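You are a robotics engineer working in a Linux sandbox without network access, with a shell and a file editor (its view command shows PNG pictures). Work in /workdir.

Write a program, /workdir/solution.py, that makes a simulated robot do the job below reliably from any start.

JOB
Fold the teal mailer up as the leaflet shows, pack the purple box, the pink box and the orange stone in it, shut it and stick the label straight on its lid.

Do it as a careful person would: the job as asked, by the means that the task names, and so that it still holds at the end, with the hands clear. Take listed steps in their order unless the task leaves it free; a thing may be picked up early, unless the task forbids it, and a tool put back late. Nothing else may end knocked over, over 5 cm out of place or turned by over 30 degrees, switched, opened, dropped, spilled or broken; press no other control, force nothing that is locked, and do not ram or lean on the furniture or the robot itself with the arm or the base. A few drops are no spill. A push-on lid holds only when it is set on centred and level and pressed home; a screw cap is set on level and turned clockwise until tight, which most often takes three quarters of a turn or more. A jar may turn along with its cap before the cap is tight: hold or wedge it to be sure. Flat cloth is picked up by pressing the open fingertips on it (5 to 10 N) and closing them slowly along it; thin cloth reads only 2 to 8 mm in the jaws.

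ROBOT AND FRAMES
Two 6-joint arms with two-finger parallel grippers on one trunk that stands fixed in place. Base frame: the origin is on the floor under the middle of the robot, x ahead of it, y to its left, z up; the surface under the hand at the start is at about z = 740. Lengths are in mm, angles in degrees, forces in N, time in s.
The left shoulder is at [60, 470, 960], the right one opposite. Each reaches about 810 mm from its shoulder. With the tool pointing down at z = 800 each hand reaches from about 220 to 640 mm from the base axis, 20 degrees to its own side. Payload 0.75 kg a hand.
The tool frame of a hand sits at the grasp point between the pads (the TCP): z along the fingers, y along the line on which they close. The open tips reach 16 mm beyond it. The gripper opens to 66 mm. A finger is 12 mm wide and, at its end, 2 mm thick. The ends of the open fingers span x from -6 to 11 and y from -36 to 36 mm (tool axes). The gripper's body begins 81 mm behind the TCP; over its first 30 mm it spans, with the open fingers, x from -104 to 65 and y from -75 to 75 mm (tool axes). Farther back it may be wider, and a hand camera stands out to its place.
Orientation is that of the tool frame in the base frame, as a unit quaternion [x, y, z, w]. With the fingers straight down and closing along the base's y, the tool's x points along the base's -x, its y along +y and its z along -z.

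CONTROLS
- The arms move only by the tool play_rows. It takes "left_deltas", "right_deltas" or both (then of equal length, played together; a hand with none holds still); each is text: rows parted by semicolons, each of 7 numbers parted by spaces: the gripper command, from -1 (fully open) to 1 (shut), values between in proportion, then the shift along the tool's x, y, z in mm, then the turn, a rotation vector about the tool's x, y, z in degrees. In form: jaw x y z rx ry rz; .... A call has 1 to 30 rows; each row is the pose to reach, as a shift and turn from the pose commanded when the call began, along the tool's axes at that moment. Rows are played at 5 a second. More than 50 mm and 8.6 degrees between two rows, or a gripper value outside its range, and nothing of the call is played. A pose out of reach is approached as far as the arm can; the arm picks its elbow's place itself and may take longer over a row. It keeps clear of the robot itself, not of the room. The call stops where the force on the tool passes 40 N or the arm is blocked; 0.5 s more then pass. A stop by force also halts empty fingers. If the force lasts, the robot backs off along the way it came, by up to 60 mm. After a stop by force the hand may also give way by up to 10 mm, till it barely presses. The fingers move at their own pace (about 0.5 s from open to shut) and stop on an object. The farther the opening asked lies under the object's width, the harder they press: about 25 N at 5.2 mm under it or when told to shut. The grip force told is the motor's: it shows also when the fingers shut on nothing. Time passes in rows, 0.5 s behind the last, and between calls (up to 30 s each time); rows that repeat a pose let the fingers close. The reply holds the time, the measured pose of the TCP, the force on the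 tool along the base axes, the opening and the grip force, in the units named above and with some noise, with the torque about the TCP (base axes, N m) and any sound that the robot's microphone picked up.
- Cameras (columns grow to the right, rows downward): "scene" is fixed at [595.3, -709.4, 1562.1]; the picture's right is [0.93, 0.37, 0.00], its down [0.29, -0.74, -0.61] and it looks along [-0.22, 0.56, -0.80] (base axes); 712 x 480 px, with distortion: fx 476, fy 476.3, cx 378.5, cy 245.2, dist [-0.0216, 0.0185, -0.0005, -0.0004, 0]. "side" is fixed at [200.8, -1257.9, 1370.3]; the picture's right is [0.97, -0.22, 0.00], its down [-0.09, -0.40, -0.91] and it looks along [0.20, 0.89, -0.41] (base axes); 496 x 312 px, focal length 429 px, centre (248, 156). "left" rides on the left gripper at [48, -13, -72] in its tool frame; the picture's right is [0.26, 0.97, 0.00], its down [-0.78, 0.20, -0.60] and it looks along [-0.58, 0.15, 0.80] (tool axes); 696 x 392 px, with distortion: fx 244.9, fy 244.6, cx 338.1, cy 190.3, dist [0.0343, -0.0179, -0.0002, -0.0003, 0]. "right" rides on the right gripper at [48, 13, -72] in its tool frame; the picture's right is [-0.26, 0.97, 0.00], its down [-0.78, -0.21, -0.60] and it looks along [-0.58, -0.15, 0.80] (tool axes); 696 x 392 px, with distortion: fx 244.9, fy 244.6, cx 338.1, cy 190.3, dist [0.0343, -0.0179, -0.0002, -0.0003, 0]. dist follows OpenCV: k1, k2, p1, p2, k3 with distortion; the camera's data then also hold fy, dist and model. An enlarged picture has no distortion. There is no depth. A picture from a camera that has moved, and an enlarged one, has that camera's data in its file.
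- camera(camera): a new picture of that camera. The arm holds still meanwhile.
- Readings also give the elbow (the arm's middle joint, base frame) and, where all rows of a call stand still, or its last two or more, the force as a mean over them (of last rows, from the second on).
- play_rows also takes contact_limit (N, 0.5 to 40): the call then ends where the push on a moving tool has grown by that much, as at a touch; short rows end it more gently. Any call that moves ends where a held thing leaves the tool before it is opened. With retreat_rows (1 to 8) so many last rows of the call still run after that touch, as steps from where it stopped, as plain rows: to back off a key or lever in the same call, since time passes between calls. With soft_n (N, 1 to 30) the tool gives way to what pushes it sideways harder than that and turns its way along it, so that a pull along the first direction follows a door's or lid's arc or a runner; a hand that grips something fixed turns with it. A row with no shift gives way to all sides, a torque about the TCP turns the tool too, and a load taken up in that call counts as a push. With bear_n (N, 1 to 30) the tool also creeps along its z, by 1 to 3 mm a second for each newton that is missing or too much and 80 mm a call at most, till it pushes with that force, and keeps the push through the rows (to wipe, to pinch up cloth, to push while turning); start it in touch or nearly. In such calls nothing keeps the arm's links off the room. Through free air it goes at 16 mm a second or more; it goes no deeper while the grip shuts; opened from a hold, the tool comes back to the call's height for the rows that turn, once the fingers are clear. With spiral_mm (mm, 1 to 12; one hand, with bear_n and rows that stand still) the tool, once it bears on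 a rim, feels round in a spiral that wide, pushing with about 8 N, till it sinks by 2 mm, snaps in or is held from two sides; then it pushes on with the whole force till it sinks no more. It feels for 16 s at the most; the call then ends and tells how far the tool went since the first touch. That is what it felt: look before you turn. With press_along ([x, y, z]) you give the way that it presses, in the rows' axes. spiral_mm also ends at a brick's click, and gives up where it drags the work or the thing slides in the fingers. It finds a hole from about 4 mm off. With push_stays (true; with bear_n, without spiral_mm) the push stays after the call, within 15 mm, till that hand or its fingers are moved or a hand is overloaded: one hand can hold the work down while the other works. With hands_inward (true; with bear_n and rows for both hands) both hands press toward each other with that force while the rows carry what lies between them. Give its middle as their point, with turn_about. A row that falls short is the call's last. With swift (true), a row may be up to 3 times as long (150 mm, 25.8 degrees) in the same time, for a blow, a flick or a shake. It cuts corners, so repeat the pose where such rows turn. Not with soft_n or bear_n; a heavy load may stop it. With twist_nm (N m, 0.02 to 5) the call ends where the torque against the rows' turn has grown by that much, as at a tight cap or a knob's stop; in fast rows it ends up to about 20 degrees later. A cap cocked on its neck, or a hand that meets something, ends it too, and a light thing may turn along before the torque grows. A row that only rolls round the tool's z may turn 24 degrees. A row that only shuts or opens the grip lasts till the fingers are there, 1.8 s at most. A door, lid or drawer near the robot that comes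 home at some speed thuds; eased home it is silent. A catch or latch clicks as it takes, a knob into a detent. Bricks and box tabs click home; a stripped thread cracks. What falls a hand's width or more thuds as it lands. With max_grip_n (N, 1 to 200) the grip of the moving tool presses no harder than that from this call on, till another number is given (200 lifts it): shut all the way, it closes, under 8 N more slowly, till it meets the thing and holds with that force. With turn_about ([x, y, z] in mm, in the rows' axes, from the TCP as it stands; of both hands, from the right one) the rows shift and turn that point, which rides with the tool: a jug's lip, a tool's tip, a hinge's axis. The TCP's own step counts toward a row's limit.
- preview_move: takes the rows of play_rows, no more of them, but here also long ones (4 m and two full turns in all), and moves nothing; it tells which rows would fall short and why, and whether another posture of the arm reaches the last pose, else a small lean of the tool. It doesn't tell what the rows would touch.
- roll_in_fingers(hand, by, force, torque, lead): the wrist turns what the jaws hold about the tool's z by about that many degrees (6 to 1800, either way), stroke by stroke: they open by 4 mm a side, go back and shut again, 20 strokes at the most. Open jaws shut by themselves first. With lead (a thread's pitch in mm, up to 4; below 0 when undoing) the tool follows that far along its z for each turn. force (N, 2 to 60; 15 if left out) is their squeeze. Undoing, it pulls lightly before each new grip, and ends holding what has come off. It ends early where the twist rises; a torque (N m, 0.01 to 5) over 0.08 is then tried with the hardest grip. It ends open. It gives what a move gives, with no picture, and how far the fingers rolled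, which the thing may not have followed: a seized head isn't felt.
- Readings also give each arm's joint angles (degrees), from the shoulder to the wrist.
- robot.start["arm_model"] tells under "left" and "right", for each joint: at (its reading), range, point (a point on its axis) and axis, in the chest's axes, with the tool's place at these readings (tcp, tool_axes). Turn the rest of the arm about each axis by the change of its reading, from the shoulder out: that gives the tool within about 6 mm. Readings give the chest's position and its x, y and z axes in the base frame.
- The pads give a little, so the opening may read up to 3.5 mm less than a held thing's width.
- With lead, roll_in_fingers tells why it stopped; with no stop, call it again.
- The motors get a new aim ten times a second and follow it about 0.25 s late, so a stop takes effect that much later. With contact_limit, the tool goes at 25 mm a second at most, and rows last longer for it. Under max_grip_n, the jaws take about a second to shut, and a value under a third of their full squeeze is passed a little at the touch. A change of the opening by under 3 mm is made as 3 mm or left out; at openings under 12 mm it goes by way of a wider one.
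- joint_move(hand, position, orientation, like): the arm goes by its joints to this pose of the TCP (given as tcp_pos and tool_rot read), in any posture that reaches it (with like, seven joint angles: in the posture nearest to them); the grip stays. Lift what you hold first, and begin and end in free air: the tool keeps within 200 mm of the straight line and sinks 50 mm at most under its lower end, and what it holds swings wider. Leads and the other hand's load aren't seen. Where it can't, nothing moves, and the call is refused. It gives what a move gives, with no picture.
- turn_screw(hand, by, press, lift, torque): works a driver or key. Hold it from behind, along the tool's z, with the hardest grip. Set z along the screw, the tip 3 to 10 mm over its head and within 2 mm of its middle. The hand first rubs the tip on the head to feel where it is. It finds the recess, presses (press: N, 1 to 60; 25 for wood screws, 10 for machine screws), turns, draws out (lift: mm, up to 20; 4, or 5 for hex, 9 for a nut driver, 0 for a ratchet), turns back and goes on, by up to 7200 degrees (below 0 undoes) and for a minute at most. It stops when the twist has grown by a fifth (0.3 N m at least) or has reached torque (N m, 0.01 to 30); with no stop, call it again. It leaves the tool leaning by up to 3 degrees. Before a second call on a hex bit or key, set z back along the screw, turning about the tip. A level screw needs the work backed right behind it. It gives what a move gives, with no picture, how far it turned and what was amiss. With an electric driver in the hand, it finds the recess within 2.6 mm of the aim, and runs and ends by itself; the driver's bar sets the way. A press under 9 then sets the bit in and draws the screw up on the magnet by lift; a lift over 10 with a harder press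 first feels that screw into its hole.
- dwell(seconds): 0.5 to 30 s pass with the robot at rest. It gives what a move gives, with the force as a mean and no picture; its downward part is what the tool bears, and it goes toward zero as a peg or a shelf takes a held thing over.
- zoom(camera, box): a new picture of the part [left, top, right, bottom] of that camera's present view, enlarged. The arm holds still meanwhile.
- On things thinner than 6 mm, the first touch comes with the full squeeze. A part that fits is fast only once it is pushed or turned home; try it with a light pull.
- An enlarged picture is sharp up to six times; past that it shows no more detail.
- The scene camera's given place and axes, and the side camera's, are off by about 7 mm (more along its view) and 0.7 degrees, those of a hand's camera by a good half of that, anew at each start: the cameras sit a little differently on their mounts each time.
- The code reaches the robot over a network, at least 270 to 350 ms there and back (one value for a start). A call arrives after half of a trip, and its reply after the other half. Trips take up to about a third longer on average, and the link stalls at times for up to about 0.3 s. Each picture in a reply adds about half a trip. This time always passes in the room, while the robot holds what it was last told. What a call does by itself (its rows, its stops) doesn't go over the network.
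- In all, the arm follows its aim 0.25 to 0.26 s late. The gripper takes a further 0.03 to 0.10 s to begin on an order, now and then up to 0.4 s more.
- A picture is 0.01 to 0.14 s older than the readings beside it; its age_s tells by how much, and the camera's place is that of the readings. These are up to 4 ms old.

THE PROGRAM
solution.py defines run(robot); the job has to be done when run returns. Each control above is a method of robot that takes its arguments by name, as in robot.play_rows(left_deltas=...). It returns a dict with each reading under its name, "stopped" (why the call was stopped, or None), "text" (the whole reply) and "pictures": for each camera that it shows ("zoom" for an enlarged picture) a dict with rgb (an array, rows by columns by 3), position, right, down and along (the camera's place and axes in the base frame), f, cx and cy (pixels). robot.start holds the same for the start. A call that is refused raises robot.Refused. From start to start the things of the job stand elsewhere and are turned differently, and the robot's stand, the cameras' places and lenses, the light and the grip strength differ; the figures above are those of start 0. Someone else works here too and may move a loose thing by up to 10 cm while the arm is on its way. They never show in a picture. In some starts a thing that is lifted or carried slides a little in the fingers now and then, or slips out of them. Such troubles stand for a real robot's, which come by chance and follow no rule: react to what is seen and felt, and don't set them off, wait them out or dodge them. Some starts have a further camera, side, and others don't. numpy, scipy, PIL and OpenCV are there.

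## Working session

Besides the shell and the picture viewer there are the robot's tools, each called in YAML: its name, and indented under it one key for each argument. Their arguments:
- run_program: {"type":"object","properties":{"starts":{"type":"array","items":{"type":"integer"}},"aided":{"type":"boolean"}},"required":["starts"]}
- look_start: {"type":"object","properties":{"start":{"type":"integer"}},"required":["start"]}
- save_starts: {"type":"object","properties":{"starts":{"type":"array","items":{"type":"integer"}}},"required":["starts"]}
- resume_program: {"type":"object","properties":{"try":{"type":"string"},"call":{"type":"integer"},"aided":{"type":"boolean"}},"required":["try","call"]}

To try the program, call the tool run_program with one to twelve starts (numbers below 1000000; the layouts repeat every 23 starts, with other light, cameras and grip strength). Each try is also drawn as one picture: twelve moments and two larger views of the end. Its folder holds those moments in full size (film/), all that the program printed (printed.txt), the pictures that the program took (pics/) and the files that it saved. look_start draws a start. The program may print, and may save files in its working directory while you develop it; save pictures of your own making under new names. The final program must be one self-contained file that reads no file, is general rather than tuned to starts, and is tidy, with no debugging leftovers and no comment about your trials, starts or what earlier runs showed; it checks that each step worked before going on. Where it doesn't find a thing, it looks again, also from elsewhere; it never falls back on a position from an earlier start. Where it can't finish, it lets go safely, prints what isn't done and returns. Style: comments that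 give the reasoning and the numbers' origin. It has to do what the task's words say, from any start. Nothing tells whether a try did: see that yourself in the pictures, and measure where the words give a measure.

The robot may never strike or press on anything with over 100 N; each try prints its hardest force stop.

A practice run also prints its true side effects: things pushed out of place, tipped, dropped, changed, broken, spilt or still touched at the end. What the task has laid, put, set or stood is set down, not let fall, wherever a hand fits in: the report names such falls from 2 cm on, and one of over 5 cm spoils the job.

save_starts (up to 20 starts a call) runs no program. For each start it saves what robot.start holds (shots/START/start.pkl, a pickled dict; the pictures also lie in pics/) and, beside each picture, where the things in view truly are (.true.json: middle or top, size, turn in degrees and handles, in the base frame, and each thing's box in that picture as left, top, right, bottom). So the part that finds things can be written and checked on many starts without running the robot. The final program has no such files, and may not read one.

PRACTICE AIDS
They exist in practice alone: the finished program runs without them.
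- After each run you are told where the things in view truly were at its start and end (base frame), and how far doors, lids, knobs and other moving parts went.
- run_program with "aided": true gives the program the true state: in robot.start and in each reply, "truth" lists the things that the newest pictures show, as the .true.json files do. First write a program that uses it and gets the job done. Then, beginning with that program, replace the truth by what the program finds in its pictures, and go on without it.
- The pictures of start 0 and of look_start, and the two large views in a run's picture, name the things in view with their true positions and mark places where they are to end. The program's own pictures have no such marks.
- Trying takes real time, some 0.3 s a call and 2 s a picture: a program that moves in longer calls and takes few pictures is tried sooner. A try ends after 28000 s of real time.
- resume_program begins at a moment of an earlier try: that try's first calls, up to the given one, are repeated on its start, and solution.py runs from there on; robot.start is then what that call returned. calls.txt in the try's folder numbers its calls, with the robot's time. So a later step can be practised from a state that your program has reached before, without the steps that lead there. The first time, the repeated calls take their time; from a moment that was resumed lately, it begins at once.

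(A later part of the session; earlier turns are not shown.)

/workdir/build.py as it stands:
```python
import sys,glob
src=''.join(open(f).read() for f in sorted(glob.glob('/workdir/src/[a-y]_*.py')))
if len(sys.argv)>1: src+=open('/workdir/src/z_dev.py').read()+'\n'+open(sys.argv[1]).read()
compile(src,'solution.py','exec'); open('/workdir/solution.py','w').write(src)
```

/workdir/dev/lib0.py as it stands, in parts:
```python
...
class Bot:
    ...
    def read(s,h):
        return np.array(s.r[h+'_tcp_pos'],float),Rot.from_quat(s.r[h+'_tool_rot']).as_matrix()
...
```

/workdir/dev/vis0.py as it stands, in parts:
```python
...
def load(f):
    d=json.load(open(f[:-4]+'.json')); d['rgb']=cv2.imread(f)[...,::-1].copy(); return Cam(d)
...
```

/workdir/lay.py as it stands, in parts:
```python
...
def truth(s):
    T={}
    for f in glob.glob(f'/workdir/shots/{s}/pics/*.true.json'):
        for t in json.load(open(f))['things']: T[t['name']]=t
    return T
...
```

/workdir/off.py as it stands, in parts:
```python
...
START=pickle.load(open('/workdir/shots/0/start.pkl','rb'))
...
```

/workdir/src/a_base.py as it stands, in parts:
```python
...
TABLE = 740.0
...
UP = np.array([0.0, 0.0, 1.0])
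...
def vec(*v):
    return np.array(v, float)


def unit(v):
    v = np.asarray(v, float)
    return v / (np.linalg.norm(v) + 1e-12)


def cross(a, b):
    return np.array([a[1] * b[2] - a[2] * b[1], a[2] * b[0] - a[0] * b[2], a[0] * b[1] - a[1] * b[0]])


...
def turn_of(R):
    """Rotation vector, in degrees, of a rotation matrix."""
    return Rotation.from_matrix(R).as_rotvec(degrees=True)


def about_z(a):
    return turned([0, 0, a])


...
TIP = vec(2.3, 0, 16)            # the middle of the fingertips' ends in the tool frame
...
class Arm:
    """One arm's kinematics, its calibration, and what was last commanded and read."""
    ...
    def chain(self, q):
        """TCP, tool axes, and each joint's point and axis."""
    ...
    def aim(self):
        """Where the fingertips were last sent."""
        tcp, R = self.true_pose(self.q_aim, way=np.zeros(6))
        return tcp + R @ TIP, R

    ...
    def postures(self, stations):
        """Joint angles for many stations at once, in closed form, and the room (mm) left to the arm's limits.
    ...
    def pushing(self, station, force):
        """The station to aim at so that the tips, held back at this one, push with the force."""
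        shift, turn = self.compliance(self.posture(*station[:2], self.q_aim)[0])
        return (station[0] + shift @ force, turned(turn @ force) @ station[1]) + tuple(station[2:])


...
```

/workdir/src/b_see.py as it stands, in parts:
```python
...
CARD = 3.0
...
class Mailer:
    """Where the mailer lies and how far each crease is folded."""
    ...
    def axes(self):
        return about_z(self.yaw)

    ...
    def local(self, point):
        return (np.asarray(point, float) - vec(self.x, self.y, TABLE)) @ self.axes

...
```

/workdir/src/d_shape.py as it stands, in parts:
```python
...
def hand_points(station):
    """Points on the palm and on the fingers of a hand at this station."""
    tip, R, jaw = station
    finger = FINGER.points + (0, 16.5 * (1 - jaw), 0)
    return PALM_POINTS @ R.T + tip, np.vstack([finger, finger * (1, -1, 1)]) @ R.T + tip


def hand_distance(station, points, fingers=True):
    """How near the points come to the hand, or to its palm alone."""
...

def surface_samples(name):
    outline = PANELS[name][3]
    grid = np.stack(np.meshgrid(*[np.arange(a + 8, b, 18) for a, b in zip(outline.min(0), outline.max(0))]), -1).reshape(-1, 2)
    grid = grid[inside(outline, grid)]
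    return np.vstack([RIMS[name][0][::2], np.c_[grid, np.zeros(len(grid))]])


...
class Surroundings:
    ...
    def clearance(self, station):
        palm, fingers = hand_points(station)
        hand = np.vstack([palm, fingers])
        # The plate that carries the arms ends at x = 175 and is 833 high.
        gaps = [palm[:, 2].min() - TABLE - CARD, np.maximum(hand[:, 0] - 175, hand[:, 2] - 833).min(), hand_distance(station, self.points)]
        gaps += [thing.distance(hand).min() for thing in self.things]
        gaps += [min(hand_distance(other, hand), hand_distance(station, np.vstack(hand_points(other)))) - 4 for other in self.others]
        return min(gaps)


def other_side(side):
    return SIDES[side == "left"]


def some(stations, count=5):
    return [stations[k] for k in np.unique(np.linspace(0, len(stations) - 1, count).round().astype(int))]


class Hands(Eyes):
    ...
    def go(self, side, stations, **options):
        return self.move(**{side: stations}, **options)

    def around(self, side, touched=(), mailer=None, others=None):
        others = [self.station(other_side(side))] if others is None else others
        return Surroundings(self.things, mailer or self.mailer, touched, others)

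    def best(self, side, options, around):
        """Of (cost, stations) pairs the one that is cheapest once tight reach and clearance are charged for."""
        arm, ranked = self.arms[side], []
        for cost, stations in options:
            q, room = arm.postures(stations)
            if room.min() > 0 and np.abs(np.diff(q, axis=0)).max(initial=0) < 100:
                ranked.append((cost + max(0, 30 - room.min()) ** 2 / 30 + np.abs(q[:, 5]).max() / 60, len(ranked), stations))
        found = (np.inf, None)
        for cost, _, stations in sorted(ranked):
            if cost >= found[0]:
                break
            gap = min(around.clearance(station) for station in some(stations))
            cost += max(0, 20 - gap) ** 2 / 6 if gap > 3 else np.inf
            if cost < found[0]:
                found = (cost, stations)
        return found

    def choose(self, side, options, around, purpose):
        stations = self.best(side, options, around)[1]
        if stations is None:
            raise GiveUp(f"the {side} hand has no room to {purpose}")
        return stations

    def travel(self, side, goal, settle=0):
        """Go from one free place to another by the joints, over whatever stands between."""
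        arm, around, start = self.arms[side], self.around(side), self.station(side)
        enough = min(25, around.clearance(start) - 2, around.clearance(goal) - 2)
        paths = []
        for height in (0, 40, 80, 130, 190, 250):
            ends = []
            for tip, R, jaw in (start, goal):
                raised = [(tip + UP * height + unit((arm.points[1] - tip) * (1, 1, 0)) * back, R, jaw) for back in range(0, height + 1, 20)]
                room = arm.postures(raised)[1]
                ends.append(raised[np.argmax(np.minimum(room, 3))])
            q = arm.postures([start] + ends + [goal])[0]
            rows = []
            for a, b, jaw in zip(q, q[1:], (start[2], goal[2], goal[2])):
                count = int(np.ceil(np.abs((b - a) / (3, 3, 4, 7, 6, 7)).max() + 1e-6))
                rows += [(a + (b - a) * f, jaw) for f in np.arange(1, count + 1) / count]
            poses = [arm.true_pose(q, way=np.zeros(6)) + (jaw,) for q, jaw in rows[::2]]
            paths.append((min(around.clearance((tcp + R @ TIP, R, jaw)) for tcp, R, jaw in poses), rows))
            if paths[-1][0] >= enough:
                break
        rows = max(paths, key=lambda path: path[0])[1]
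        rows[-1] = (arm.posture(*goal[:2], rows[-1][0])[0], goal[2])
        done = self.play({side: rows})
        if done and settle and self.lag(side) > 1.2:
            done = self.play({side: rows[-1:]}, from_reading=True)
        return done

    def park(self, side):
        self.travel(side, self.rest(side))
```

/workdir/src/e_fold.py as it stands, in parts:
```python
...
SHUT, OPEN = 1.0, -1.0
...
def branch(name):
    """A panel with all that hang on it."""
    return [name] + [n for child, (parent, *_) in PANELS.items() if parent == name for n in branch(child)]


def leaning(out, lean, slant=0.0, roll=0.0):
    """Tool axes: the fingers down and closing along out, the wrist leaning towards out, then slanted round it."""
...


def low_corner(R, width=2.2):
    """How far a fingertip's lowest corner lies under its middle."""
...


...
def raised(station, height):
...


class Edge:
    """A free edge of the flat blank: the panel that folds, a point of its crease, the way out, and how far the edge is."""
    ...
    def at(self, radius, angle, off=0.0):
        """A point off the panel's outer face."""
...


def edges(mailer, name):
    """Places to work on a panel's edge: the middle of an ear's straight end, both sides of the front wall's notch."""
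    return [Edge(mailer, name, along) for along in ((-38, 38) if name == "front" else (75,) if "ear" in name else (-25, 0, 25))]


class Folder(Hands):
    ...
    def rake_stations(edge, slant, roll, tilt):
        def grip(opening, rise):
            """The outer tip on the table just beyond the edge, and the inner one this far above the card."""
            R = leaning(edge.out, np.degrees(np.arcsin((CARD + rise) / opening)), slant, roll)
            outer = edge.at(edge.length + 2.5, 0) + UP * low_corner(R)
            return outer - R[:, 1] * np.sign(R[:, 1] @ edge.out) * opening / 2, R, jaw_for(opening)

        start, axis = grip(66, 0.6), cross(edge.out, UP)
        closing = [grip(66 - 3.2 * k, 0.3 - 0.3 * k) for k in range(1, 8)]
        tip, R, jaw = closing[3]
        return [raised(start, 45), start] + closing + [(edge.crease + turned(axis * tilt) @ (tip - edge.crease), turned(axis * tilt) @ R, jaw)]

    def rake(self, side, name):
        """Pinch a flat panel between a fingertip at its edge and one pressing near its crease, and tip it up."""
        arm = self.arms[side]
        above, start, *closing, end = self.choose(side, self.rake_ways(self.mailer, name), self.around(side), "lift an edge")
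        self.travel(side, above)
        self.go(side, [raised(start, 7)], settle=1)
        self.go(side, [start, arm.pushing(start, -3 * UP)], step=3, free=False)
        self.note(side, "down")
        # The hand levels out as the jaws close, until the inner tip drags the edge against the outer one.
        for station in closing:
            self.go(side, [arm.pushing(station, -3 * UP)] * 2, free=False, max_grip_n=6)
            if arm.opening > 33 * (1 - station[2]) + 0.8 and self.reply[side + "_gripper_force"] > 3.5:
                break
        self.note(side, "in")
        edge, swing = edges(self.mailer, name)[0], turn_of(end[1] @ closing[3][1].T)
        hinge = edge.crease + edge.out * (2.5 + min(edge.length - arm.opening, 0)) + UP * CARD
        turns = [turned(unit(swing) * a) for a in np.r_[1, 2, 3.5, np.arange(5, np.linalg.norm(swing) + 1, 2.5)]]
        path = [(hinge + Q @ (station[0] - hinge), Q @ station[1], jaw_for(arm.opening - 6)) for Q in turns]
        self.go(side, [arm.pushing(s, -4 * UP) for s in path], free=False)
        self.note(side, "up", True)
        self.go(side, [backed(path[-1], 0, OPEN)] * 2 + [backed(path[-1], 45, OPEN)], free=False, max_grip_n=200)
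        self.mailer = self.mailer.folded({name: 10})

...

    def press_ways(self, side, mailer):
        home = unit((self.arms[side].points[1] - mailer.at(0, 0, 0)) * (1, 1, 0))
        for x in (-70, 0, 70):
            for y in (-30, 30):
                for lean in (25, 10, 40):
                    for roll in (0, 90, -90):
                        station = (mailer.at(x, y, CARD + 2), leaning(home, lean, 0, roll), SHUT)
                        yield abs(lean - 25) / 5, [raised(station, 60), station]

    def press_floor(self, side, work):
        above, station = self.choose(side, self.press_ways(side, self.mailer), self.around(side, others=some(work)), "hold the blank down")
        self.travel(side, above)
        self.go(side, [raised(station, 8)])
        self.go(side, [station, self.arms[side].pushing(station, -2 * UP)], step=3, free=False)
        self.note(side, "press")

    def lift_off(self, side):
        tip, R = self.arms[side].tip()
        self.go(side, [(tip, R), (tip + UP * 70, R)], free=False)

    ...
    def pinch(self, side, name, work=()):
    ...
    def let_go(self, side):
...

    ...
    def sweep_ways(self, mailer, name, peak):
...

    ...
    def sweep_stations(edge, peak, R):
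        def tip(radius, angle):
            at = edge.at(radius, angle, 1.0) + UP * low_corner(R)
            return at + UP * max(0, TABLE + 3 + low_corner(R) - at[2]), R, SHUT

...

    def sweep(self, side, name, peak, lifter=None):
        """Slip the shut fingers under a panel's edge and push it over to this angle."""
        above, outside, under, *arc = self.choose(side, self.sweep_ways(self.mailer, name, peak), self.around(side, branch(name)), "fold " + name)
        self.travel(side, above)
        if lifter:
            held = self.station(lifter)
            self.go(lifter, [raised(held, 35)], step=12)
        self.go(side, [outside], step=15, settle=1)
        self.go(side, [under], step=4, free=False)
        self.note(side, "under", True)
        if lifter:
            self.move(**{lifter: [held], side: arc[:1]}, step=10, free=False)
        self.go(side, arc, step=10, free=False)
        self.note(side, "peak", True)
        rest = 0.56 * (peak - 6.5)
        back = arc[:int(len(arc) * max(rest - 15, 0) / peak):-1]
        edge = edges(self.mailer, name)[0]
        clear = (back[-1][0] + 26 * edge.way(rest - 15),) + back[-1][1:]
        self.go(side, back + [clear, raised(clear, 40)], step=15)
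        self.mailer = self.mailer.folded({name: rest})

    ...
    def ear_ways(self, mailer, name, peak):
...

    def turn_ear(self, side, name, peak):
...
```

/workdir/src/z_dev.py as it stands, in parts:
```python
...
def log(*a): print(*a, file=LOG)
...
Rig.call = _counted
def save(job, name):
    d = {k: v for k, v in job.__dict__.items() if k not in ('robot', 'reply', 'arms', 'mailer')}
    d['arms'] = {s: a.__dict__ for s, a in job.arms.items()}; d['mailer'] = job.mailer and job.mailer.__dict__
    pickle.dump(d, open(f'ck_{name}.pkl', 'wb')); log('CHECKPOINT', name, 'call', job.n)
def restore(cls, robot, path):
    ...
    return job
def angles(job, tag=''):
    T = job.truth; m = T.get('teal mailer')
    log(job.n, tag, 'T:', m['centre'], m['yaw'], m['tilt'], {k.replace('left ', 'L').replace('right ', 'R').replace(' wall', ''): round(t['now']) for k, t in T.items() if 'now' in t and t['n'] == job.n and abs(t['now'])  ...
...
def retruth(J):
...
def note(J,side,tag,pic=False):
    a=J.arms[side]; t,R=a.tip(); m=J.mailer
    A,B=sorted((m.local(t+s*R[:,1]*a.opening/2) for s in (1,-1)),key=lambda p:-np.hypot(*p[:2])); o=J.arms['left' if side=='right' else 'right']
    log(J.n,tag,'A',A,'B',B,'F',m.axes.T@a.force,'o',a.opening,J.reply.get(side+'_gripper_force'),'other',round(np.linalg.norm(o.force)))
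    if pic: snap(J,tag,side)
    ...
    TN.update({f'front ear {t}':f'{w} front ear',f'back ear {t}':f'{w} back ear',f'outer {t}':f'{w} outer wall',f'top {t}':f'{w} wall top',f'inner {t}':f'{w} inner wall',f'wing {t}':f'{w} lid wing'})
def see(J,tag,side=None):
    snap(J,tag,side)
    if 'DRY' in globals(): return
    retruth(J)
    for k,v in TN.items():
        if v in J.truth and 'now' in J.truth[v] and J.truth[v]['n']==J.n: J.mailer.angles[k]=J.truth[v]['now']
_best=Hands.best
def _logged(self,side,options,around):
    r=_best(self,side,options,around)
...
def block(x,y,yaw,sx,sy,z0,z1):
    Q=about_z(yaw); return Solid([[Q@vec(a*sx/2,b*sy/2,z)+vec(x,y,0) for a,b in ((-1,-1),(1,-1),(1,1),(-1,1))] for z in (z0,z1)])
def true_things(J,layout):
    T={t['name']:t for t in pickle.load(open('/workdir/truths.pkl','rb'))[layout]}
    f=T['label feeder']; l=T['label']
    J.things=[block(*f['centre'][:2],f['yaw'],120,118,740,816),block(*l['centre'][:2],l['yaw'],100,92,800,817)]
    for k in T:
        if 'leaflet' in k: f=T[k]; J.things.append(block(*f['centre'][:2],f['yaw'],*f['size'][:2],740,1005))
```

```bash
cd /workdir; python3 - <<'E'
s=open('src/d_shape.py').read()
s=s.replace('''        # The plate that carries the arms ends at x = 175 and is 833 high.
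        gaps = [palm[:, 2].min() - TABLE - CARD, np.maximum(hand[:, 0] - 175, hand[:, 2] - 833).min(), hand_distance(station, self.points)]
''','''        gaps = [palm[:, 2].min() - TABLE - CARD, plate_distance(hand), hand_distance(station, self.points)]
''')
s=s.replace('''def surface_samples(name):''','''def plate_distance(points):
    """The plate that carries the arms ends at x = 175 and is 833 high."""
    return np.maximum(points[:, 0] - 175, points[:, 2] - 833).min()


def surface_samples(name):''')
s=s.replace('''len(ranked), stations))''','''len(ranked), stations, q))''')
s=s.replace('''        for cost, _, stations in sorted(ranked):''','''        for cost, _, stations, q in sorted(ranked):''')
s=s.replace('''            cost += max(0, 20 - gap)''','''            # The robot shuns its plate by its own readings, which are a little off.
            for (tcp, R, _, _), station in zip(map(arm.chain, some(q)), some(stations)):
                gap = min(gap, plate_distance(np.vstack(hand_points((tcp + R @ TIP, R, station[2])))) - 3)
            cost += max(0, 20 - gap)''')
open('src/d_shape.py','w').write(s)
s=open('src/z_dev.py').read()
i=s.index('def true_things')
s=s[:i]+'''def true_things(J,layout):
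    l=pickle.load(open('/workdir/truths.pkl','rb'))[layout]['label']; c=vec(*l['centre'])+about_z(l['yaw'])[:,1]*37
    J.things=[block(*c[:2],l['yaw'],120,118,740,816),block(*l['centre'][:2],l['yaw'],100,92,800,817)]
'''
open('src/z_dev.py','w').write(s)
E
cat > x.py <<'E'
def run(robot):
    J=restore(Folder,robot,'026_start22/ck_placed.pkl'); retruth(J); true_things(J,22)
    work=lambda side,name,peak: J.best(side,J.sweep_ways(J.mailer,name,peak),J.around(side,branch(name),others=[]))[1]
    ear=lambda side,name,peak: J.best(side,J.ear_ways(J.mailer,name,peak),J.around(side,branch('front'),others=[]))[1]
    J.rake('right','front'); see(J,'raked','right')
    J.press_floor('left',work('right','front',162))
    J.sweep('right','front',162); see(J,'front','right')
    J.lift_off('left'); J.park('right')
    save(J,'front')
    J.pinch('left','front',work('right','back ear R',158)+ear('right','front ear R',158))
    J.sweep('right','back ear R',158,'left'); see(J,'ear')
    J.turn_ear('right','front ear R',158); see(J,'fear')
    J.sweep('right','outer R',60,'left'); see(J,'side')
    J.let_go('left'); J.park('left')
    J.pinch('right','front',work('left','back ear L',158)+ear('left','front ear L',158))
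    J.sweep('left','back ear L',158,'right'); see(J,'ear')
    J.turn_ear('left','front ear L',158); see(J,'fear')
    J.sweep('left','outer L',60,'right'); see(J,'side')
    J.let_go('right'); J.park('right'); J.park('left'); see(J,'end'); save(J,'flat')
E
python3 build.py x.py && python3 dry.py 22 -v | grep -v ' A \['
```

```text
   best right 4.9 room 31 gap 42 at [ 38. -80.   3.] z [-0.17, 0.05, -0.98] x [1.0, -0.0, -0.2]
   best right 12.1 room 60 gap 33 at [  38. -120.    3.] z [-0.0, 0.12, -0.99] x [1.0, -0.0, -0.0]
Traceback (most recent call last):
  File "/workdir/dry.py", line 28, in <module>
    try: G['run'](Fake()); print('dry run ok')
         ~~~~~~~~^^^^^^^^
  File "/workdir/solution.py", line 1255, in run
    J.press_floor('left',work('right','front',162))
    ~~~~~~~~~~~~~^^^^^^^^^^^^^^^^^^^^^^^^^^^^^^^^^^
  File "/workdir/solution.py", line 1055, in press_floor
    above, station = self.choose(side, self.press_ways(side, self.mailer), self.around(side, others=some(work)), "hold the blank down")
                     ~~~~~~~~~~~^^^^^^^^^^^^^^^^^^^^^^^^^^^^^^^^^^^^^^^^^^^^^^^^^^^^^^^^^^^^^^^^^^^^^^^^^^^^^^^^^^^^^^^^^^^^^^^^^^^^^^^
  File "/workdir/solution.py", line 911, in choose
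    raise GiveUp(f"the {side} hand has no room to {purpose}")
<run_path>.GiveUp: the left hand has no room to hold the blank down
```

```bash
cd /workdir; python3 - <<'E'
s=open('src/d_shape.py').read()
i=s.index('    def best(self'); j=s.index('    def choose(self')
s=s[:i]+'''    def rank(self, side, options, around, count=1):
        """The cheapest of (cost, stations) pairs, once tight reach and clearance are charged for."""
        arm, reached, found = self.arms[side], [], []
        for cost, stations in options:
            q, room = arm.postures(stations)
            if room.min() > 0 and np.abs(np.diff(q, axis=0)).max(initial=0) < 100:
                reached.append((cost + max(0, 30 - room.min()) ** 2 / 30 + np.abs(q[:, 5]).max() / 60, len(reached), stations, q))
        for cost, _, stations, q in sorted(reached):
            if len(found) >= count and cost >= found[count - 1][0]:
                break
            gap = 20
            for station, angles in zip(some(stations), some(q)):
                if gap > 3:
                    # The robot shuns its plate by its own readings, which are a little off.
                    tcp, R = arm.chain(angles)[:2]
                    gap = min(gap, around.clearance(station), plate_distance(np.vstack(hand_points((tcp + R @ TIP, R, station[2])))) - 3)
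            if gap > 3:
                found = sorted(found + [(cost + (20 - gap) ** 2 / 6, stations)], key=lambda f: f[0])
        return found[:count]

    def best(self, side, options, around):
        return (self.rank(side, options, around) or [(np.inf, None)])[0]

'''+s[j:]
open('src/d_shape.py','w').write(s)
E
cat > t.py <<'E'
exec(open('off.py').read())
class Fk: start=START
J=Folder(Fk()); 
import time
for x0 in (391,410,430):
  J.mailer=Mailer(x0,20,-90)
  for along in (38,65):
    edges=lambda m,n:[Edge(m,n,along)]
    t=time.time()
    for c,st in J.rank('right',J.sweep_ways(J.mailer,'front',162),J.around('right',branch('front'),others=[]),5):
        def ways():
            home = unit((J.arms['left'].points[1] - J.mailer.at(0, 0, 0)) * (1, 1, 0))
            for x in (-70,-40,-10):
              for lean in (25,40,50):
                for h in (0,-30):
                  for roll in (0,90,-90,180):
                    s=(J.mailer.at(x,25,5),leaning(about_z(h)@home,lean,0,roll),1); yield -x/10+abs(lean-25)/5,[raised(s,60),s]
        p=J.best('left',ways(),J.around('left',others=some(st)))
        A=J.mailer.axes.T
        print(x0,along,round(c,1),(A@st[0][1][:,2]).round(2).tolist(),(A@st[0][1][:,0]).round(), '|',round(p[0],1),p[1] and (J.mailer.local(p[1][1][0]),(A@p[1][1][1][:,2]).round(2).tolist(),(A@p[1][1][1][:,0]).round(1)))
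    print(time.time()-t)
E
python3 t.py
```

```text
391 38 12.0 [0.0, 0.12, -0.99] [1. 0. 0.] | inf None
391 38 13.9 [0.0, 0.31, -0.95] [1. 0. 0.] | 25.3 (array([-70.,  25.,   5.]), [0.64, 0.07, -0.77], array([-0.8, -0.1, -0.6]))
391 38 14.4 [0.0, 0.12, -0.99] [-1. -0. -0.] | 10.4 (array([-70.,  25.,   5.]), [0.64, 0.07, -0.77], array([ 0.1, -1. ,  0. ]))
391 38 15.1 [-0.26, 0.12, -0.96] [ 1.  0. -0.] | 13.7 (array([-70.,  25.,   5.]), [0.64, 0.07, -0.77], array([ 0.1, -1. ,  0. ]))
391 38 17.1 [-0.26, 0.12, -0.96] [-1. -0.  0.] | 7.3 (array([-40.,  25.,   5.]), [0.64, 0.07, -0.77], array([ 0.1, -1. ,  0. ]))
0.4067220687866211
391 65 12.0 [0.0, 0.12, -0.99] [1. 0. 0.] | 30.9 (array([-70.,  25.,   5.]), [0.64, 0.07, -0.77], array([ 0.1, -1. ,  0. ]))
391 65 13.9 [0.0, 0.31, -0.95] [1. 0. 0.] | 13.0 (array([-70.,  25.,   5.]), [0.64, 0.07, -0.77], array([-0.8, -0.1, -0.6]))
391 65 14.2 [0.0, 0.12, -0.99] [-1. -0. -0.] | 7.3 (array([-40.,  25.,   5.]), [0.64, 0.07, -0.77], array([ 0.1, -1. ,  0. ]))
391 65 15.0 [0.26, 0.12, -0.96] [1. 0. 0.] | inf None
391 65 15.2 [-0.26, 0.12, -0.96] [ 1.  0. -0.] | 8.9 (array([-70.,  25.,   5.]), [0.42, 0.05, -0.91], array([0.9, 0.1, 0.4]))
0.4010903835296631
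410 38 12.0 [0.0, 0.12, -0.99] [1. 0. 0.] | inf None
410 38 13.9 [0.0, 0.31, -0.95] [1. 0. 0.] | 26.9 (array([-70.,  25.,   5.]), [0.64, 0.09, -0.77], array([ 0.1, -1. , -0. ]))
410 38 14.2 [0.0, 0.12, -0.99] [-1. -0. -0.] | 10.4 (array([-70.,  25.,   5.]), [0.64, 0.09, -0.77], array([ 0.1, -1. , -0. ]))
410 38 15.2 [-0.26, 0.12, -0.96] [ 1.  0. -0.] | 13.3 (array([-70.,  25.,   5.]), [0.64, 0.09, -0.77], array([ 0.1, -1. , -0. ]))
410 38 17.1 [-0.26, 0.12, -0.96] [-1. -0.  0.] | 7.3 (array([-70.,  25.,   5.]), [0.33, 0.26, -0.91], array([-0.7, -0.6, -0.4]))
0.4072878360748291
410 65 12.0 [0.0, 0.12, -0.99] [1. 0. 0.] | 32.9 (array([-70.,  25.,   5.]), [0.64, 0.09, -0.77], array([ 0.1, -1. , -0. ]))
410 65 13.9 [0.0, 0.31, -0.95] [1. 0. 0.] | 13.8 (array([-70.,  25.,   5.]), [0.64, 0.09, -0.77], array([-0.8, -0.1, -0.6]))
410 65 14.2 [0.0, 0.12, -0.99] [-1. -0. -0.] | 7.2 (array([-40.,  25.,   5.]), [0.64, 0.09, -0.77], array([ 0.1, -1. , -0. ]))
410 65 15.2 [-0.26, 0.12, -0.96] [ 1.  0. -0.] | 8.9 (array([-70.,  25.,   5.]), [0.42, 0.06, -0.91], array([0.9, 0.1, 0.4]))
410 65 17.0 [-0.26, 0.12, -0.96] [-1. -0.  0.] | 4.5 (array([-40.,  25.,   5.]), [0.42, 0.06, -0.91], array([ 0.1, -1. ,  0. ]))
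0.35950660705566406
430 38 6.4 [0.0, 0.31, -0.95] [1. 0. 0.] | 28.0 (array([-70.,  25.,   5.]), [0.63, 0.11, -0.77], array([ 0.2, -1. ,  0. ]))
430 38 9.4 [-0.25, 0.31, -0.92] [ 1.  0. -0.] | 10.3 (array([-70.,  25.,   5.]), [0.63, 0.11, -0.77], array([ 0.2, -1. ,  0. ]))
430 38 12.1 [0.0, 0.12, -0.99] [1. 0. 0.] | inf None
430 38 14.1 [0.0, 0.12, -0.99] [-1. -0. -0.] | 10.3 (array([-70.,  25.,   5.]), [0.63, 0.11, -0.77], array([ 0.2, -1. ,  0. ]))
430 38 15.2 [-0.26, 0.12, -0.96] [ 1.  0. -0.] | 12.6 (array([-70.,  25.,   5.]), [0.63, 0.11, -0.77], array([ 0.2, -1. ,  0. ]))
0.42156052589416504
430 65 6.4 [0.0, 0.31, -0.95] [1. 0. 0.] | 13.2 (array([-70.,  25.,   5.]), [0.42, 0.07, -0.91], array([ 0.2, -1. ,  0. ]))
430 65 9.4 [-0.25, 0.31, -0.92] [ 1.  0. -0.] | 7.2 (array([-40.,  25.,   5.]), [0.63, 0.11, -0.77], array([ 0.2, -1. ,  0. ]))
430 65 9.5 [0.25, 0.31, -0.92] [1. 0. 0.] | 37.2 (array([-70.,  25.,   5.]), [0.76, 0.13, -0.64], array([-0.6, -0.1, -0.8]))
430 65 12.1 [0.0, 0.12, -0.99] [1. 0. 0.] | 35.0 (array([-70.,  25.,   5.]), [0.63, 0.11, -0.77], array([ 0.2, -1. ,  0. ]))
430 65 14.1 [0.0, 0.12, -0.99] [-1. -0. -0.] | 7.2 (array([-40.,  25.,   5.]), [0.63, 0.11, -0.77], array([ 0.2, -1. ,  0. ]))
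0.38523316383361816
```

```bash
cd /workdir; python3 - <<'E'
s=open('src/d_shape.py').read()
s=s.replace('''    def travel(self''','''    def pair(self, side, options, touched, helps, held=(), mailer=None):
        """The cheapest way for one hand to work while the other stays at the last station of a way to help."""
        found = (np.inf, None, None)
        for cost, work in self.rank(side, options, self.around(side, touched, mailer, []), 8):
            if cost < found[0]:
                more, help_ = self.best(other_side(side), helps, self.around(other_side(side), held, mailer, some(work)))
                found = min(found, (cost + more, work, help_), key=lambda f: f[0])
        return found

    def travel(self''')
open('src/d_shape.py','w').write(s)
s=open('src/e_fold.py').read()
s=s.replace('((-38, 38) if name == "front"','((-65, -38, 38, 65) if name == "front"')
i=s.index('    def press_ways'); j=s.index('    def lift_off')
s=s[:i]+'''    def press_ways(self, side, mailer):
        home = unit((self.arms[side].points[1] - mailer.at(0, 0, 0)) * (1, 1, 0))
        for x in (-70, -35, 0, 35, 70):
            for y in (-25, 25):
                for lean in (25, 10, 40):
                    for roll in (0, 90, -90):
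                        station = (mailer.at(x, y, CARD + 2), leaning(home, lean, 0, roll), SHUT)
                        yield abs(lean - 25) / 5 + abs(x) / 12, [raised(station, 60), station]

    def press(self, side, stations):
        above, station = stations
        self.travel(side, above)
        self.go(side, [raised(station, 8)])
        self.go(side, [station, self.arms[side].pushing(station, -3 * UP)], step=3, free=False)
        self.note(side, "press")

'''+s[j:]
s=s.replace('''    def sweep(self, side, name, peak, lifter=None):
        """Slip the shut fingers under a panel's edge and push it over to this angle."""
        above, outside, under, *arc = self.choose(side, self.sweep_ways(self.mailer, name, peak), self.around(side, branch(name)), "fold " + name)
''','''    def sweep(self, side, name, peak, lifter=None, stations=None):
        """Slip the shut fingers under a panel's edge and push it over to this angle."""
        above, outside, under, *arc = stations or self.choose(side, self.sweep_ways(self.mailer, name, peak), self.around(side, branch(name)), "fold " + name)
''')
s=s.replace("TABLE + 3 + low_corner(R) - at[2]","TABLE + 3.5 + low_corner(R) - at[2]")
open('src/e_fold.py','w').write(s)
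s=open('x.py').read()
s=s.replace('''    J.press_floor('left',work('right','front',162))
    J.sweep('right','front',162); see''','''    c,w,h=J.pair('right',J.sweep_ways(J.mailer,'front',162),branch('front'),list(J.press_ways('left',J.mailer)))
    J.press('left',h)
    J.sweep('right','front',162,None,w); see''')
open('x.py','w').write(s)
E
python3 build.py x.py && python3 dry.py 22 -v | grep -v ' A \['
```

```text
   best right 1.4 room 26 gap 46 at [ 65. -80.   2.] z [0.0, 0.05, -1.0] x [1.0, -0.0, 0.0]
   best left 6.1 room 29 gap 22 at [-70.  25.   5.] z [0.35, 0.23, -0.91] x [-0.8, -0.5, -0.4]
   best left 24.1 room 28 gap 10 at [-70.  25.   5.] z [0.35, 0.23, -0.91] x [0.5, -0.8, -0.0]
Traceback (most recent call last):
  File "/workdir/dry.py", line 28, in <module>
    try: G['run'](Fake()); print('dry run ok')
         ~~~~~~~~^^^^^^^^
  File "/workdir/solution.py", line 1271, in run
    save(J,'front')
    ~~~~^^^^^^^^^^^
  File "/workdir/solution.py", line 1182, in save
    pickle.dump(d, open(f'ck_{name}.pkl', 'wb')); log('CHECKPOINT', name, 'call', job.n)
    ~~~~~~~~~~~^^^^^^^^^^^^^^^^^^^^^^^^^^^^^^^^^
_pickle.PicklingError: Can't pickle <class '<run_path>.Solid'>: import of module '<run_path>' failed
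```

```bash
cd /workdir; python3 - <<'E'
s=open('src/z_dev.py').read()
i=s.index('def save('); j=s.index('def angles(')
s=s[:i]+'''def _pack(v):
    if type(v).__name__ in globals() and isinstance(globals()[type(v).__name__],type) and type(v).__module__==_pack.__module__: return ('__obj',type(v).__name__,_pack(v.__dict__))
    if isinstance(v,dict): return {k:_pack(x) for k,x in v.items()}
    if type(v) in (list,tuple): return type(v)(_pack(x) for x in v)
    return v
def _unpack(v):
    if type(v) is tuple and len(v)==3 and isinstance(v[0],str) and v[0]=='__obj':
        o=globals()[v[1]].__new__(globals()[v[1]]); o.__dict__.update(_unpack(v[2])); return o
    if isinstance(v,dict): return {k:_unpack(x) for k,x in v.items()}
    if type(v) in (list,tuple): return type(v)(_unpack(x) for x in v)
    return v
def save(job, name):
    d = {k: _pack(v) for k, v in job.__dict__.items() if k not in ('robot', 'reply')}
    pickle.dump(d, open(f'ck_{name}.pkl', 'wb')); log('CHECKPOINT', name, 'call', job.n)
def restore(cls, robot, path):
    d = _unpack(pickle.load(open('/workdir/runs/' + path, 'rb'))); job = cls.__new__(cls); job.__dict__.update(d); job.robot = robot; job.reply = robot.start
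    for s, a in d['arms'].items():
        if isinstance(a,dict): job.arms[s] = Arm.__new__(Arm); job.arms[s].extra_lead = np.zeros((2, 6)); job.arms[s].__dict__.update(a)
    if isinstance(d['mailer'],dict): job.mailer = Mailer(0, 0, 0); job.mailer.__dict__.update(d['mailer'])
    return job
'''+s[j:]
open('src/z_dev.py','w').write(s)
E
python3 build.py x.py && python3 dry.py 22 -v | grep -v ' A \['
```

```text
dry run ok
   best right 1.4 room 26 gap 46 at [ 65. -80.   2.] z [0.0, 0.05, -1.0] x [1.0, -0.0, 0.0]
   best left 6.1 room 29 gap 22 at [-70.  25.   5.] z [0.35, 0.23, -0.91] x [-0.8, -0.5, -0.4]
   best left 24.1 room 28 gap 10 at [-70.  25.   5.] z [0.35, 0.23, -0.91] x [0.5, -0.8, -0.0]
CHECKPOINT front call 84
   best right 0.2 room 55 gap 28 at [150.  75.   5.] z [-0.5, -0.0, -0.87] x [0.0, -1.0, -0.0]
   best right 0.1 room 76 gap 50 at [112. -77.  37.] z [0.0, 0.0, -1.0] x [0.7, -0.7, 0.0]
   best left 5.3 room 47 gap 19 at [-65. -53.  41.] z [0.5, -0.0, -0.87] x [-0.9, 0.0, -0.5]
   best right 0.2 room 55 gap 28 at [150.  75.   5.] z [-0.5, -0.0, -0.87] x [0.0, -1.0, -0.0]
   best right 0.4 room 76 gap 19 at [112. -77.  37.] z [0.0, 0.0, -1.0] x [0.7, -0.7, 0.0]
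   best right 14.6 room 73 gap 16 at [225. -25.   4.] z [-0.12, 0.0, -0.99] x [0.0, -1.0, -0.0]
   best left 0.3 room 59 gap 49 at [-150.   75.    5.] z [0.5, 0.0, -0.87] x [0.0, -1.0, 0.0]
   best left 0.2 room 73 gap 50 at [-112.  -77.   37.] z [0.0, 0.0, -1.0] x [-0.7, -0.7, 0.0]
   best right 5.5 room 57 gap 19 at [ 65. -53.  41.] z [-0.5, -0.0, -0.87] x [0.9, 0.0, -0.5]
   best left 0.3 room 59 gap 46 at [-150.   75.    5.] z [0.5, 0.0, -0.87] x [0.0, -1.0, 0.0]
   best left 0.6 room 73 gap 19 at [-112.  -77.   37.] z [0.0, 0.0, -1.0] x [-0.7, -0.7, 0.0]
   best left 0.4 room 65 gap 46 at [-225.   25.    5.] z [0.5, 0.0, -0.87] x [0.0, -1.0, 0.0]
CHECKPOINT flat call 148
```

resume_program:
  try: "runs/026_start22"
  call: 56
  aided: true

```text
start 22: the program ran to its end; ended at 323 s after 97 calls; force stops 0; side effects: none; picture: runs/038_start22/film.png
truly, at the start (base frame, mm): teal mailer middle [352.0, -22.0, 741.0], turned -92.0 degrees; purple box middle [481.0, 242.0, 748.0], turned -166.0 degrees; teal mailer inside top [356.0, -22.0, 743.0], turned -92.0 degrees; pink box middle [259.0, -388.0, 748.0], turned -93.0 degrees; orange stone middle [404.0, -512.0, 749.0], turned -100.0 degrees; label middle [342.0, -363.0, 815.0], turned -90.0 degrees; label feeder middle [379.0, -364.0, 777.0], turned -90.0 degrees; teal mailer right inner wall middle [347.0, -209.0, 741.0], turned to 0.0 degrees (shut 90.0, open 0.0); teal mailer front wall middle [271.0, -20.0, 741.0], turned to -0.0 degrees (shut 90.0, open 0.0); teal mailer right wall top middle [348.0, -177.0, 741.0], turned to 0.0 degrees (shut 90.0, open 0.0); teal mailer left front ear middle [275.0, 93.0, 741.0], turned to -0.0 degrees (shut 90.0, open 0.0);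 teal mailer left outer wall middle [355.0, 100.0, 741.0], turned to -0.0 degrees (shut 90.0, open 0.0); teal mailer right outer wall middle [349.0, -145.0, 741.0], turned to -0.0 degrees (shut 90.0, open 0.0); teal mailer left wall top middle [356.0, 133.0, 741.0], turned to 0.0 degrees (shut 90.0, open 0.0); teal mailer right front ear middle [269.0, -133.0, 741.0], turned to -0.0 degrees (shut 90.0, open 0.0); teal mailer back wall middle [434.0, -24.0, 741.0], turned to -0.0 degrees (shut 90.0, open 0.0)
truly, at the end (base frame, mm): teal mailer middle [398.0, -1.0, 741.0], turned -88.0 degrees; purple box middle [484.0, 242.0, 748.0], turned -166.0 degrees; teal mailer inside top [402.0, -1.0, 743.0], turned -88.0 degrees; pink box middle [259.0, -388.0, 748.0], turned -93.0 degrees; orange stone middle [404.0, -512.0, 749.0], turned -100.0 degrees; label middle [342.0, -363.0, 815.0], turned -90.0 degrees; label feeder middle [379.0, -364.0, 777.0], turned -90.0 degrees; teal mailer left inner wall middle [391.0, 185.0, 741.0], turned to -0.0 degrees (shut 90.0, open 0.0); teal mailer right inner wall middle [405.0, -188.0, 741.0], turned to 0.0 degrees (shut 90.0, open 0.0); teal mailer left wall top middle [392.0, 153.0, 742.0], turned to -0.0 degrees (shut 90.0, open 0.0); teal mailer right wall top middle [404.0, -156.0, 741.0], turned to -0.0 degrees (shut 90.0, open 0.0); teal mailer right front ear middle [322.0, -117.0, 742.0], turned to 0.0 degrees (shut 90.0, open 0.0); teal mailer left front ear middle [314.0, 108.0, 742.0], turned to 0.0 degrees (shut 90.0, open 0.0); teal mailer left outer wall middle [393.0, 121.0, 741.0], turned to 0.0 degrees (shut 90.0, open 0.0); teal mailer right outer wall middle [403.0, -124.0, 741.0], turned to 0.0 degrees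 (shut 90.0, open 0.0); mailer leaflet middle [668.0, -341.0, 873.0], turned -94.0 degrees
truly, parts that move: teal mailer right inner wall turns from 90 (shut) to 0 (open) degrees: 0 at the start, 0 to 0 on the way, 0 at the end; teal mailer front wall turns from 90 (shut) to 0 (open) degrees: -0 at the start, -0 to -0 on the way, 0 at the end; teal mailer right wall top turns from 90 (shut) to 0 (open) degrees: 0 at the start, 0 to 0 on the way, -0 at the end; teal mailer left front ear turns from 90 (shut) to 0 (open) degrees: -0 at the start, -0 to -0 on the way, 0 at the end; teal mailer left outer wall turns from 90 (shut) to 0 (open) degrees: -0 at the start, -0 to -0 on the way, 0 at the end; teal mailer right outer wall turns from 90 (shut) to 0 (open) degrees: -0 at the start, -0 to -0 on the way, 0 at the end; teal mailer left wall top turns from 90 (shut) to 0 (open) degrees: 0 at the start, 0 to 0 on the way, -0 at the end; teal mailer right front ear turns from 90 (shut) to 0 (open) degrees: -0 at the start, -0 to -0 on the way, 0 at the end
```

```bash
cd /workdir; W=220 ./L 5 320 | grep -v '   best'
```

```text
/workdir/runs/038_start22
60 down A [  65.3 -112.7    0.2] B [ 65.5 -46.8   3.9] F [ 1.6 -1.5 10.7] o 66.0 0.0 other 3
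67 in A [  65.8 -109.8    1.6] B [ 65.6 -66.6   3.1] F [-3.   2.7  0.3] o 43.2 0.9 other 3
68 up A [ 68.5 -97.6  28.6] B [ 68.5 -68.3   7.8] F [ 4.8 -4.4  1.8] o 36.0 0.0 other 1
69 up T: [393.0, -5.0, 742.0] -87.0 0 {}
71 raked T: [397.0, -2.0, 742.0] -88.0 0 {}
74 press A [-69.1  31.9  10.4] B [-69.1  31.9  10.4] F [-1.5  1.3  6.9] o 0.0 21.8 other 8
78 under A [  65.1 -101.9    4.6] B [  65.1 -101.9    4.6] F [ 4.9 -3.2  1.7] o 0.0 21.9 other 8
79 under T: [397.0, -2.0, 741.0] -88.0 0 {}
80 peak A [ 65.1 -12.4  19.2] B [ 65.1 -12.4  19.2] F [ 3.2 -2.6  0.8] o 0.0 21.5 other 8
81 peak T: [397.0, -2.0, 741.0] -88.0 0 {}
83 front T: [397.0, -2.0, 741.0] -88.0 0 {}
CHECKPOINT front call 85
88 pinch A [-63.8 -51.6  41. ] B [-63.8 -51.6  41. ] F [-2.  -3.7  1.8] o 0.0 22.9 other 3
92 under A [132.6  76.9   4.4] B [132.6  76.9   4.4] F [ 3.1 -5.2  2.5] o 0.0 22.9 other 3
93 under T: [397.0, -2.0, 742.0] -88.0 0 {}
95 peak A [57.7 74.1 19.3] B [57.7 74.1 19.3] F [ 3.2 -4.7  2.6] o 0.0 23.3 other 2
96 peak T: [397.0, -2.0, 742.0] -88.0 0 {}
98 ear T: [397.0, -2.0, 742.0] -88.0 0 {}
101 peak A [ 68.  -28.7  38. ] B [ 68.  -28.7  38. ] F [ 5.2 -3.8  1.2] o 0.0 22.6 other 1
102 peak T: [397.0, -2.0, 742.0] -88.0 0 {}
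104 fear T: [397.0, -2.0, 742.0] -88.0 0 {}
109 under A [209.6 -24.3   3.5] B [209.6 -24.3   3.5] F [ 2.8 -3.8  3.7] o 0.0 22.9 other 3
110 under T: [398.0, 0.0, 742.0] -88.0 0 {}
112 peak A [150.8 -24.1  94.2] B [150.8 -24.1  94.2] F [ 3.6 -3.4 -0.1] o 0.0 22.6 other 2
113 peak T: [398.0, 0.0, 741.0] -88.0 0 {}
115 side T: [398.0, 0.0, 741.0] -88.0 0 {}
121 pinch A [ 63.7 -52.6  40.8] B [ 63.7 -52.6  40.8] F [ 2.3 -3.1  1.8] o 0.0 22.9 other 3
126 under A [-133.2   74.9    4.2] B [-133.2   74.9    4.2] F [-3.4 -4.7  2.2] o 0.0 21.5 other 3
127 under T: [398.0, 0.0, 741.0] -88.0 0 {}
129 peak A [-59.6  74.6  18.7] B [-59.6  74.6  18.7] F [-4.4 -4.4  2.4] o 0.0 21.1 other 2
130 peak T: [398.0, 0.0, 741.0] -88.0 0 {}
132 ear T: [398.0, 0.0, 741.0] -88.0 0 {}
135 peak A [-66.3 -30.   36.6] B [-66.3 -30.   36.6] F [-5.  -3.9  0.3] o 0.0 20.6 other 1
136 peak T: [398.0, 0.0, 741.0] -88.0 0 {}
138 fear T: [398.0, 0.0, 741.0] -88.0 0 {}
143 under A [-209.5   25.8    4.5] B [-209.5   25.8    4.5] F [-2.  -3.2  0.8] o 0.0 20.8 other 4
144 under T: [398.0, -1.0, 741.0] -88.0 0 {}
146 peak A [-149.9   24.6   95.2] B [-149.9   24.6   95.2] F [-0.1 -0.1 -3.3] o 0.0 21.6 other 2
147 peak T: [398.0, -1.0, 741.0] -88.0 0 {}
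149 side T: [398.0, -1.0, 741.0] -88.0 0 {}
153 end T: [398.0, -1.0, 741.0] -88.0 0 {}
CHECKPOINT flat call 153
```

```bash
cd /workdir; python3 - <<'E'
s=open('src/e_fold.py').read()
s=s.replace('''            self.go(side, [arm.pushing(station, -3 * UP)] * 2, free=False, max_grip_n=6)
''','''            self.go(side, [arm.pushing(station, -7 * UP)] * 2, free=False, max_grip_n=6)
            self.note(side, "close")
''')
s=s.replace('arm.pushing(s, -4 * UP) for s in path','arm.pushing(s, -7 * UP) for s in path')
s=s.replace('''        self.note(side, "in")
''','')
open('src/e_fold.py','w').write(s)
s=open('src/z_dev.py').read()
s=s.replace('''def see(J,tag,side=None):''','''def see(J,tag,side=None,**need):''')
s=s.replace('''J.mailer.angles[k]=J.truth[v]['now']
''','''J.mailer.angles[k]=J.truth[v]['now']
    for k,v in need.items(): assert J.mailer.angles[k.replace('_',' ')]>v,k
''')
s=s.replace("""'F',m.axes.T@a.force,'o',a.opening""","""'aimz',round(a.aim()[0][2]-740,1),'F',m.axes.T@a.force,'o',a.opening""")
open('src/z_dev.py','w').write(s)
s=open('x.py').read()
s=s.replace("see(J,'raked','right')","see(J,'raked','right',front=5)").replace("see(J,'front','right')","see(J,'front','right',front=70)")
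s=s.replace("J.sweep('right','back ear R',158,'left'); see(J,'ear')","J.sweep('right','back ear R',158,'left'); see(J,'ear',back_ear_R=60)")
open('x.py','w').write(s)
E
python3 build.py x.py && python3 dry.py 22
```

```text
dry run ok
```

resume_program:
  try: "runs/026_start22"
  call: 56
  aided: true

```text
start 22: the program crashed; ended at 136 s after 13 calls; force stops 0; side effects: none; picture: runs/039_start22/film.png
truly, at the start (base frame, mm): teal mailer middle [352.0, -22.0, 741.0], turned -92.0 degrees; purple box middle [481.0, 242.0, 748.0], turned -166.0 degrees; teal mailer inside top [356.0, -22.0, 743.0], turned -92.0 degrees; pink box middle [259.0, -388.0, 748.0], turned -93.0 degrees; orange stone middle [404.0, -512.0, 749.0], turned -100.0 degrees; label middle [342.0, -363.0, 815.0], turned -90.0 degrees; label feeder middle [379.0, -364.0, 777.0], turned -90.0 degrees; teal mailer right inner wall middle [347.0, -209.0, 741.0], turned to 0.0 degrees (shut 90.0, open 0.0); teal mailer front wall middle [271.0, -20.0, 741.0], turned to -0.0 degrees (shut 90.0, open 0.0); teal mailer right wall top middle [348.0, -177.0, 741.0], turned to 0.0 degrees (shut 90.0, open 0.0); teal mailer left front ear middle [275.0, 93.0, 741.0], turned to -0.0 degrees (shut 90.0, open 0.0); teal mailer left outer wall middle [355.0, 100.0, 741.0], turned to -0.0 degrees (shut 90.0, open 0.0); teal mailer right outer wall middle [349.0, -145.0, 741.0], turned to -0.0 degrees (shut 90.0, open 0.0); teal mailer left wall top middle [356.0, 133.0, 741.0], turned to 0.0 degrees (shut 90.0, open 0.0); teal mailer right front ear middle [269.0, -133.0, 741.0], turned to -0.0 degrees (shut 90.0, open 0.0); teal mailer back wall middle [434.0, -24.0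, 741.0], turned to -0.0 degrees (shut 90.0, open 0.0)
truly, at the end (base frame, mm): teal mailer middle [394.0, -3.0, 742.0], turned -88.0 degrees; purple box middle [481.0, 242.0, 748.0], turned -166.0 degrees; teal mailer inside top [398.0, -3.0, 743.0], turned -88.0 degrees; pink box middle [259.0, -388.0, 748.0], turned -93.0 degrees; orange stone middle [404.0, -512.0, 749.0], turned -100.0 degrees; label middle [342.0, -363.0, 815.0], turned -90.0 degrees; teal mailer right front ear middle [318.0, -119.0, 742.0], turned to 0.0 degrees (shut 90.0, open 0.0); teal mailer front wall middle [313.0, -6.0, 742.0], turned to 0.0 degrees (shut 90.0, open 0.0); teal mailer right outer wall middle [398.0, -126.0, 742.0], turned to 0.0 degrees (shut 90.0, open 0.0); teal mailer right wall top middle [399.0, -158.0, 742.0], turned to -0.0 degrees (shut 90.0, open 0.0); teal mailer right inner wall middle [401.0, -190.0, 742.0], turned to -0.0 degrees (shut 90.0, open 0.0); teal mailer right back ear middle [478.0, -113.0, 742.0], turned to 0.0 degrees (shut 90.0, open 0.0); teal mailer back wall middle [476.0, -1.0, 742.0], turned to -0.0 degrees (shut 90.0, open 0.0); teal mailer left front ear middle [310.0, 106.0, 742.0], turned to 0.0 degrees (shut 90.0, open 0.0); teal mailer left outer wall middle [389.0, 119.0, 742.0], turned to 0.0 degrees (shut 90.0, open 0.0); teal mailer right lid wing middle [559.0, -101.0, 742.0], turned to 0.1 degrees (shut 90.0, open 0.0)
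truly, parts that move: teal mailer right inner wall turns from 90 (shut) to 0 (open) degrees: 0 at the start, 0 to 0 on the way, -0 at the end; teal mailer front wall turns from 90 (shut) to 0 (open) degrees: -0 at the start, -0 to 0.4 on the way, 0 at the end; teal mailer right wall top turns from 90 (shut) to 0 (open) degrees: 0 at the start, 0 to 0 on the way, -0 at the end; teal mailer left front ear turns from 90 (shut) to 0 (open) degrees: -0 at the start, -0 to -0 on the way, 0 at the end; teal mailer left outer wall turns from 90 (shut) to 0 (open) degrees: -0 at the start, -0 to -0 on the way, 0 at the end; teal mailer right outer wall turns from 90 (shut) to 0 (open) degrees: -0 at the start, -0 to -0 on the way, 0 at the end; teal mailer left wall top turns from 90 (shut) to 0 (open) degrees: 0 at the start, 0 to 0 on the way, 0 at the end; teal mailer right front ear turns from 90 (shut) to 0 (open) degrees: -0 at the start, -0 to -0 on the way, 0 at the end
Traceback (most recent call last):
  File "solution.py", line 1276, in run
    J.rake('right','front'); see(J,'raked','right',front=5)
                             ~~~^^^^^^^^^^^^^^^^^^^^^^^^^^^
  File "solution.py", line 1256, in see
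    for k,v in need.items(): assert J.mailer.angles[k.replace('_',' ')]>v,k
                                    ^^^^^^^^^^^^^^^^^^^^^^^^^^^^^^^^^^^^^
AssertionError: front
```

```bash
cd /workdir; W=220 ./L 5 320 | grep -v '   best'
```

```text
/workdir/runs/039_start22
60 down A [  65.  -112.4    0.6] B [ 64.6 -46.5   4.2] aimz -1.2 F [ 1.4 -0.8  8.7] o 66.0 0.0 other 3
61 close A [  64.5 -112.7    0.3] B [ 64.3 -50.    3.2] aimz -5.7 F [-2.4  0.8 14.6] o 62.8 0.0 other 3
62 close A [  64.5 -112.9    0.8] B [ 64.3 -52.2   3.3] aimz -5.8 F [-2.6  2.   0.5] o 60.8 2.5 other 3
63 close A [  65.3 -112.     0.3] B [ 65.1 -54.9   2.7] aimz -6.0 F [-5.   3.   3.2] o 57.2 2.4 other 2
64 close A [  65.1 -111.7    0.8] B [ 64.9 -57.5   3. ] aimz -6.1 F [-4.3  3.2  1.2] o 54.2 3.4 other 3
65 close A [  65.1 -111.3    0.9] B [ 65.1 -59.2   3.2] aimz -6.2 F [-4.5  4.1  3.4] o 52.2 6.3 other 3
66 up A [ 66.7 -98.5  31.1] B [ 66.4 -60.    4.6] aimz 11.5 F [ 2.2 -2.8  6.2] o 46.8 0.1 other 2
67 up T: [390.0, -5.0, 742.0] -88.0 0 {}
69 raked T: [394.0, -3.0, 742.0] -88.0 0 {}
                             ~~~^^^^^^^^^^^^^^^^^^^^^^^^^^^
  File "solution.py", line 1256, in see
    for k,v in need.items(): assert J.mailer.angles[k.replace('_',' ')]>v,k
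                                    ^^^^^^^^^^^^^^^^^^^^^^^^^^^^^^^^^^^^^
AssertionError: front
```

```bash
cd /workdir; python3 - <<'E'
s=open('src/e_fold.py').read()
s=s.replace('''        start, axis = grip(66, 0.6), cross(edge.out, UP)
        closing = [grip(66 - 3.2 * k, 0.3 - 0.3 * k) for k in range(1, 8)]''','''        start, axis = grip(66, 0.3), cross(edge.out, UP)
        closing = [grip(66 - 3.2 * k, rise) for k, rise in enumerate((-0.5, -0.9, -1.2, -1.5, -1.7, -1.9), 1)]''')
s=s.replace('''        self.travel(side, above)
        self.go(side, [raised(start, 7)], settle=1)''','''        edge, swing = edges(self.mailer, name)[0], turn_of(end[1] @ closing[3][1].T)
        push = -7 * UP - 2.5 * edge.out
        self.travel(side, above)
        self.go(side, [raised(start, 7)], settle=1)''')
s=s.replace('''        edge, swing = edges(self.mailer, name)[0], turn_of(end[1] @ closing[3][1].T)
        hinge''','''        hinge''')
s=s.replace('arm.pushing(station, -7 * UP)','arm.pushing(station, push)').replace('arm.pushing(s, -7 * UP)','arm.pushing(s, push)')
open('src/e_fold.py','w').write(s)
E
python3 build.py x.py && python3 dry.py 22
```

```text
dry run ok
```

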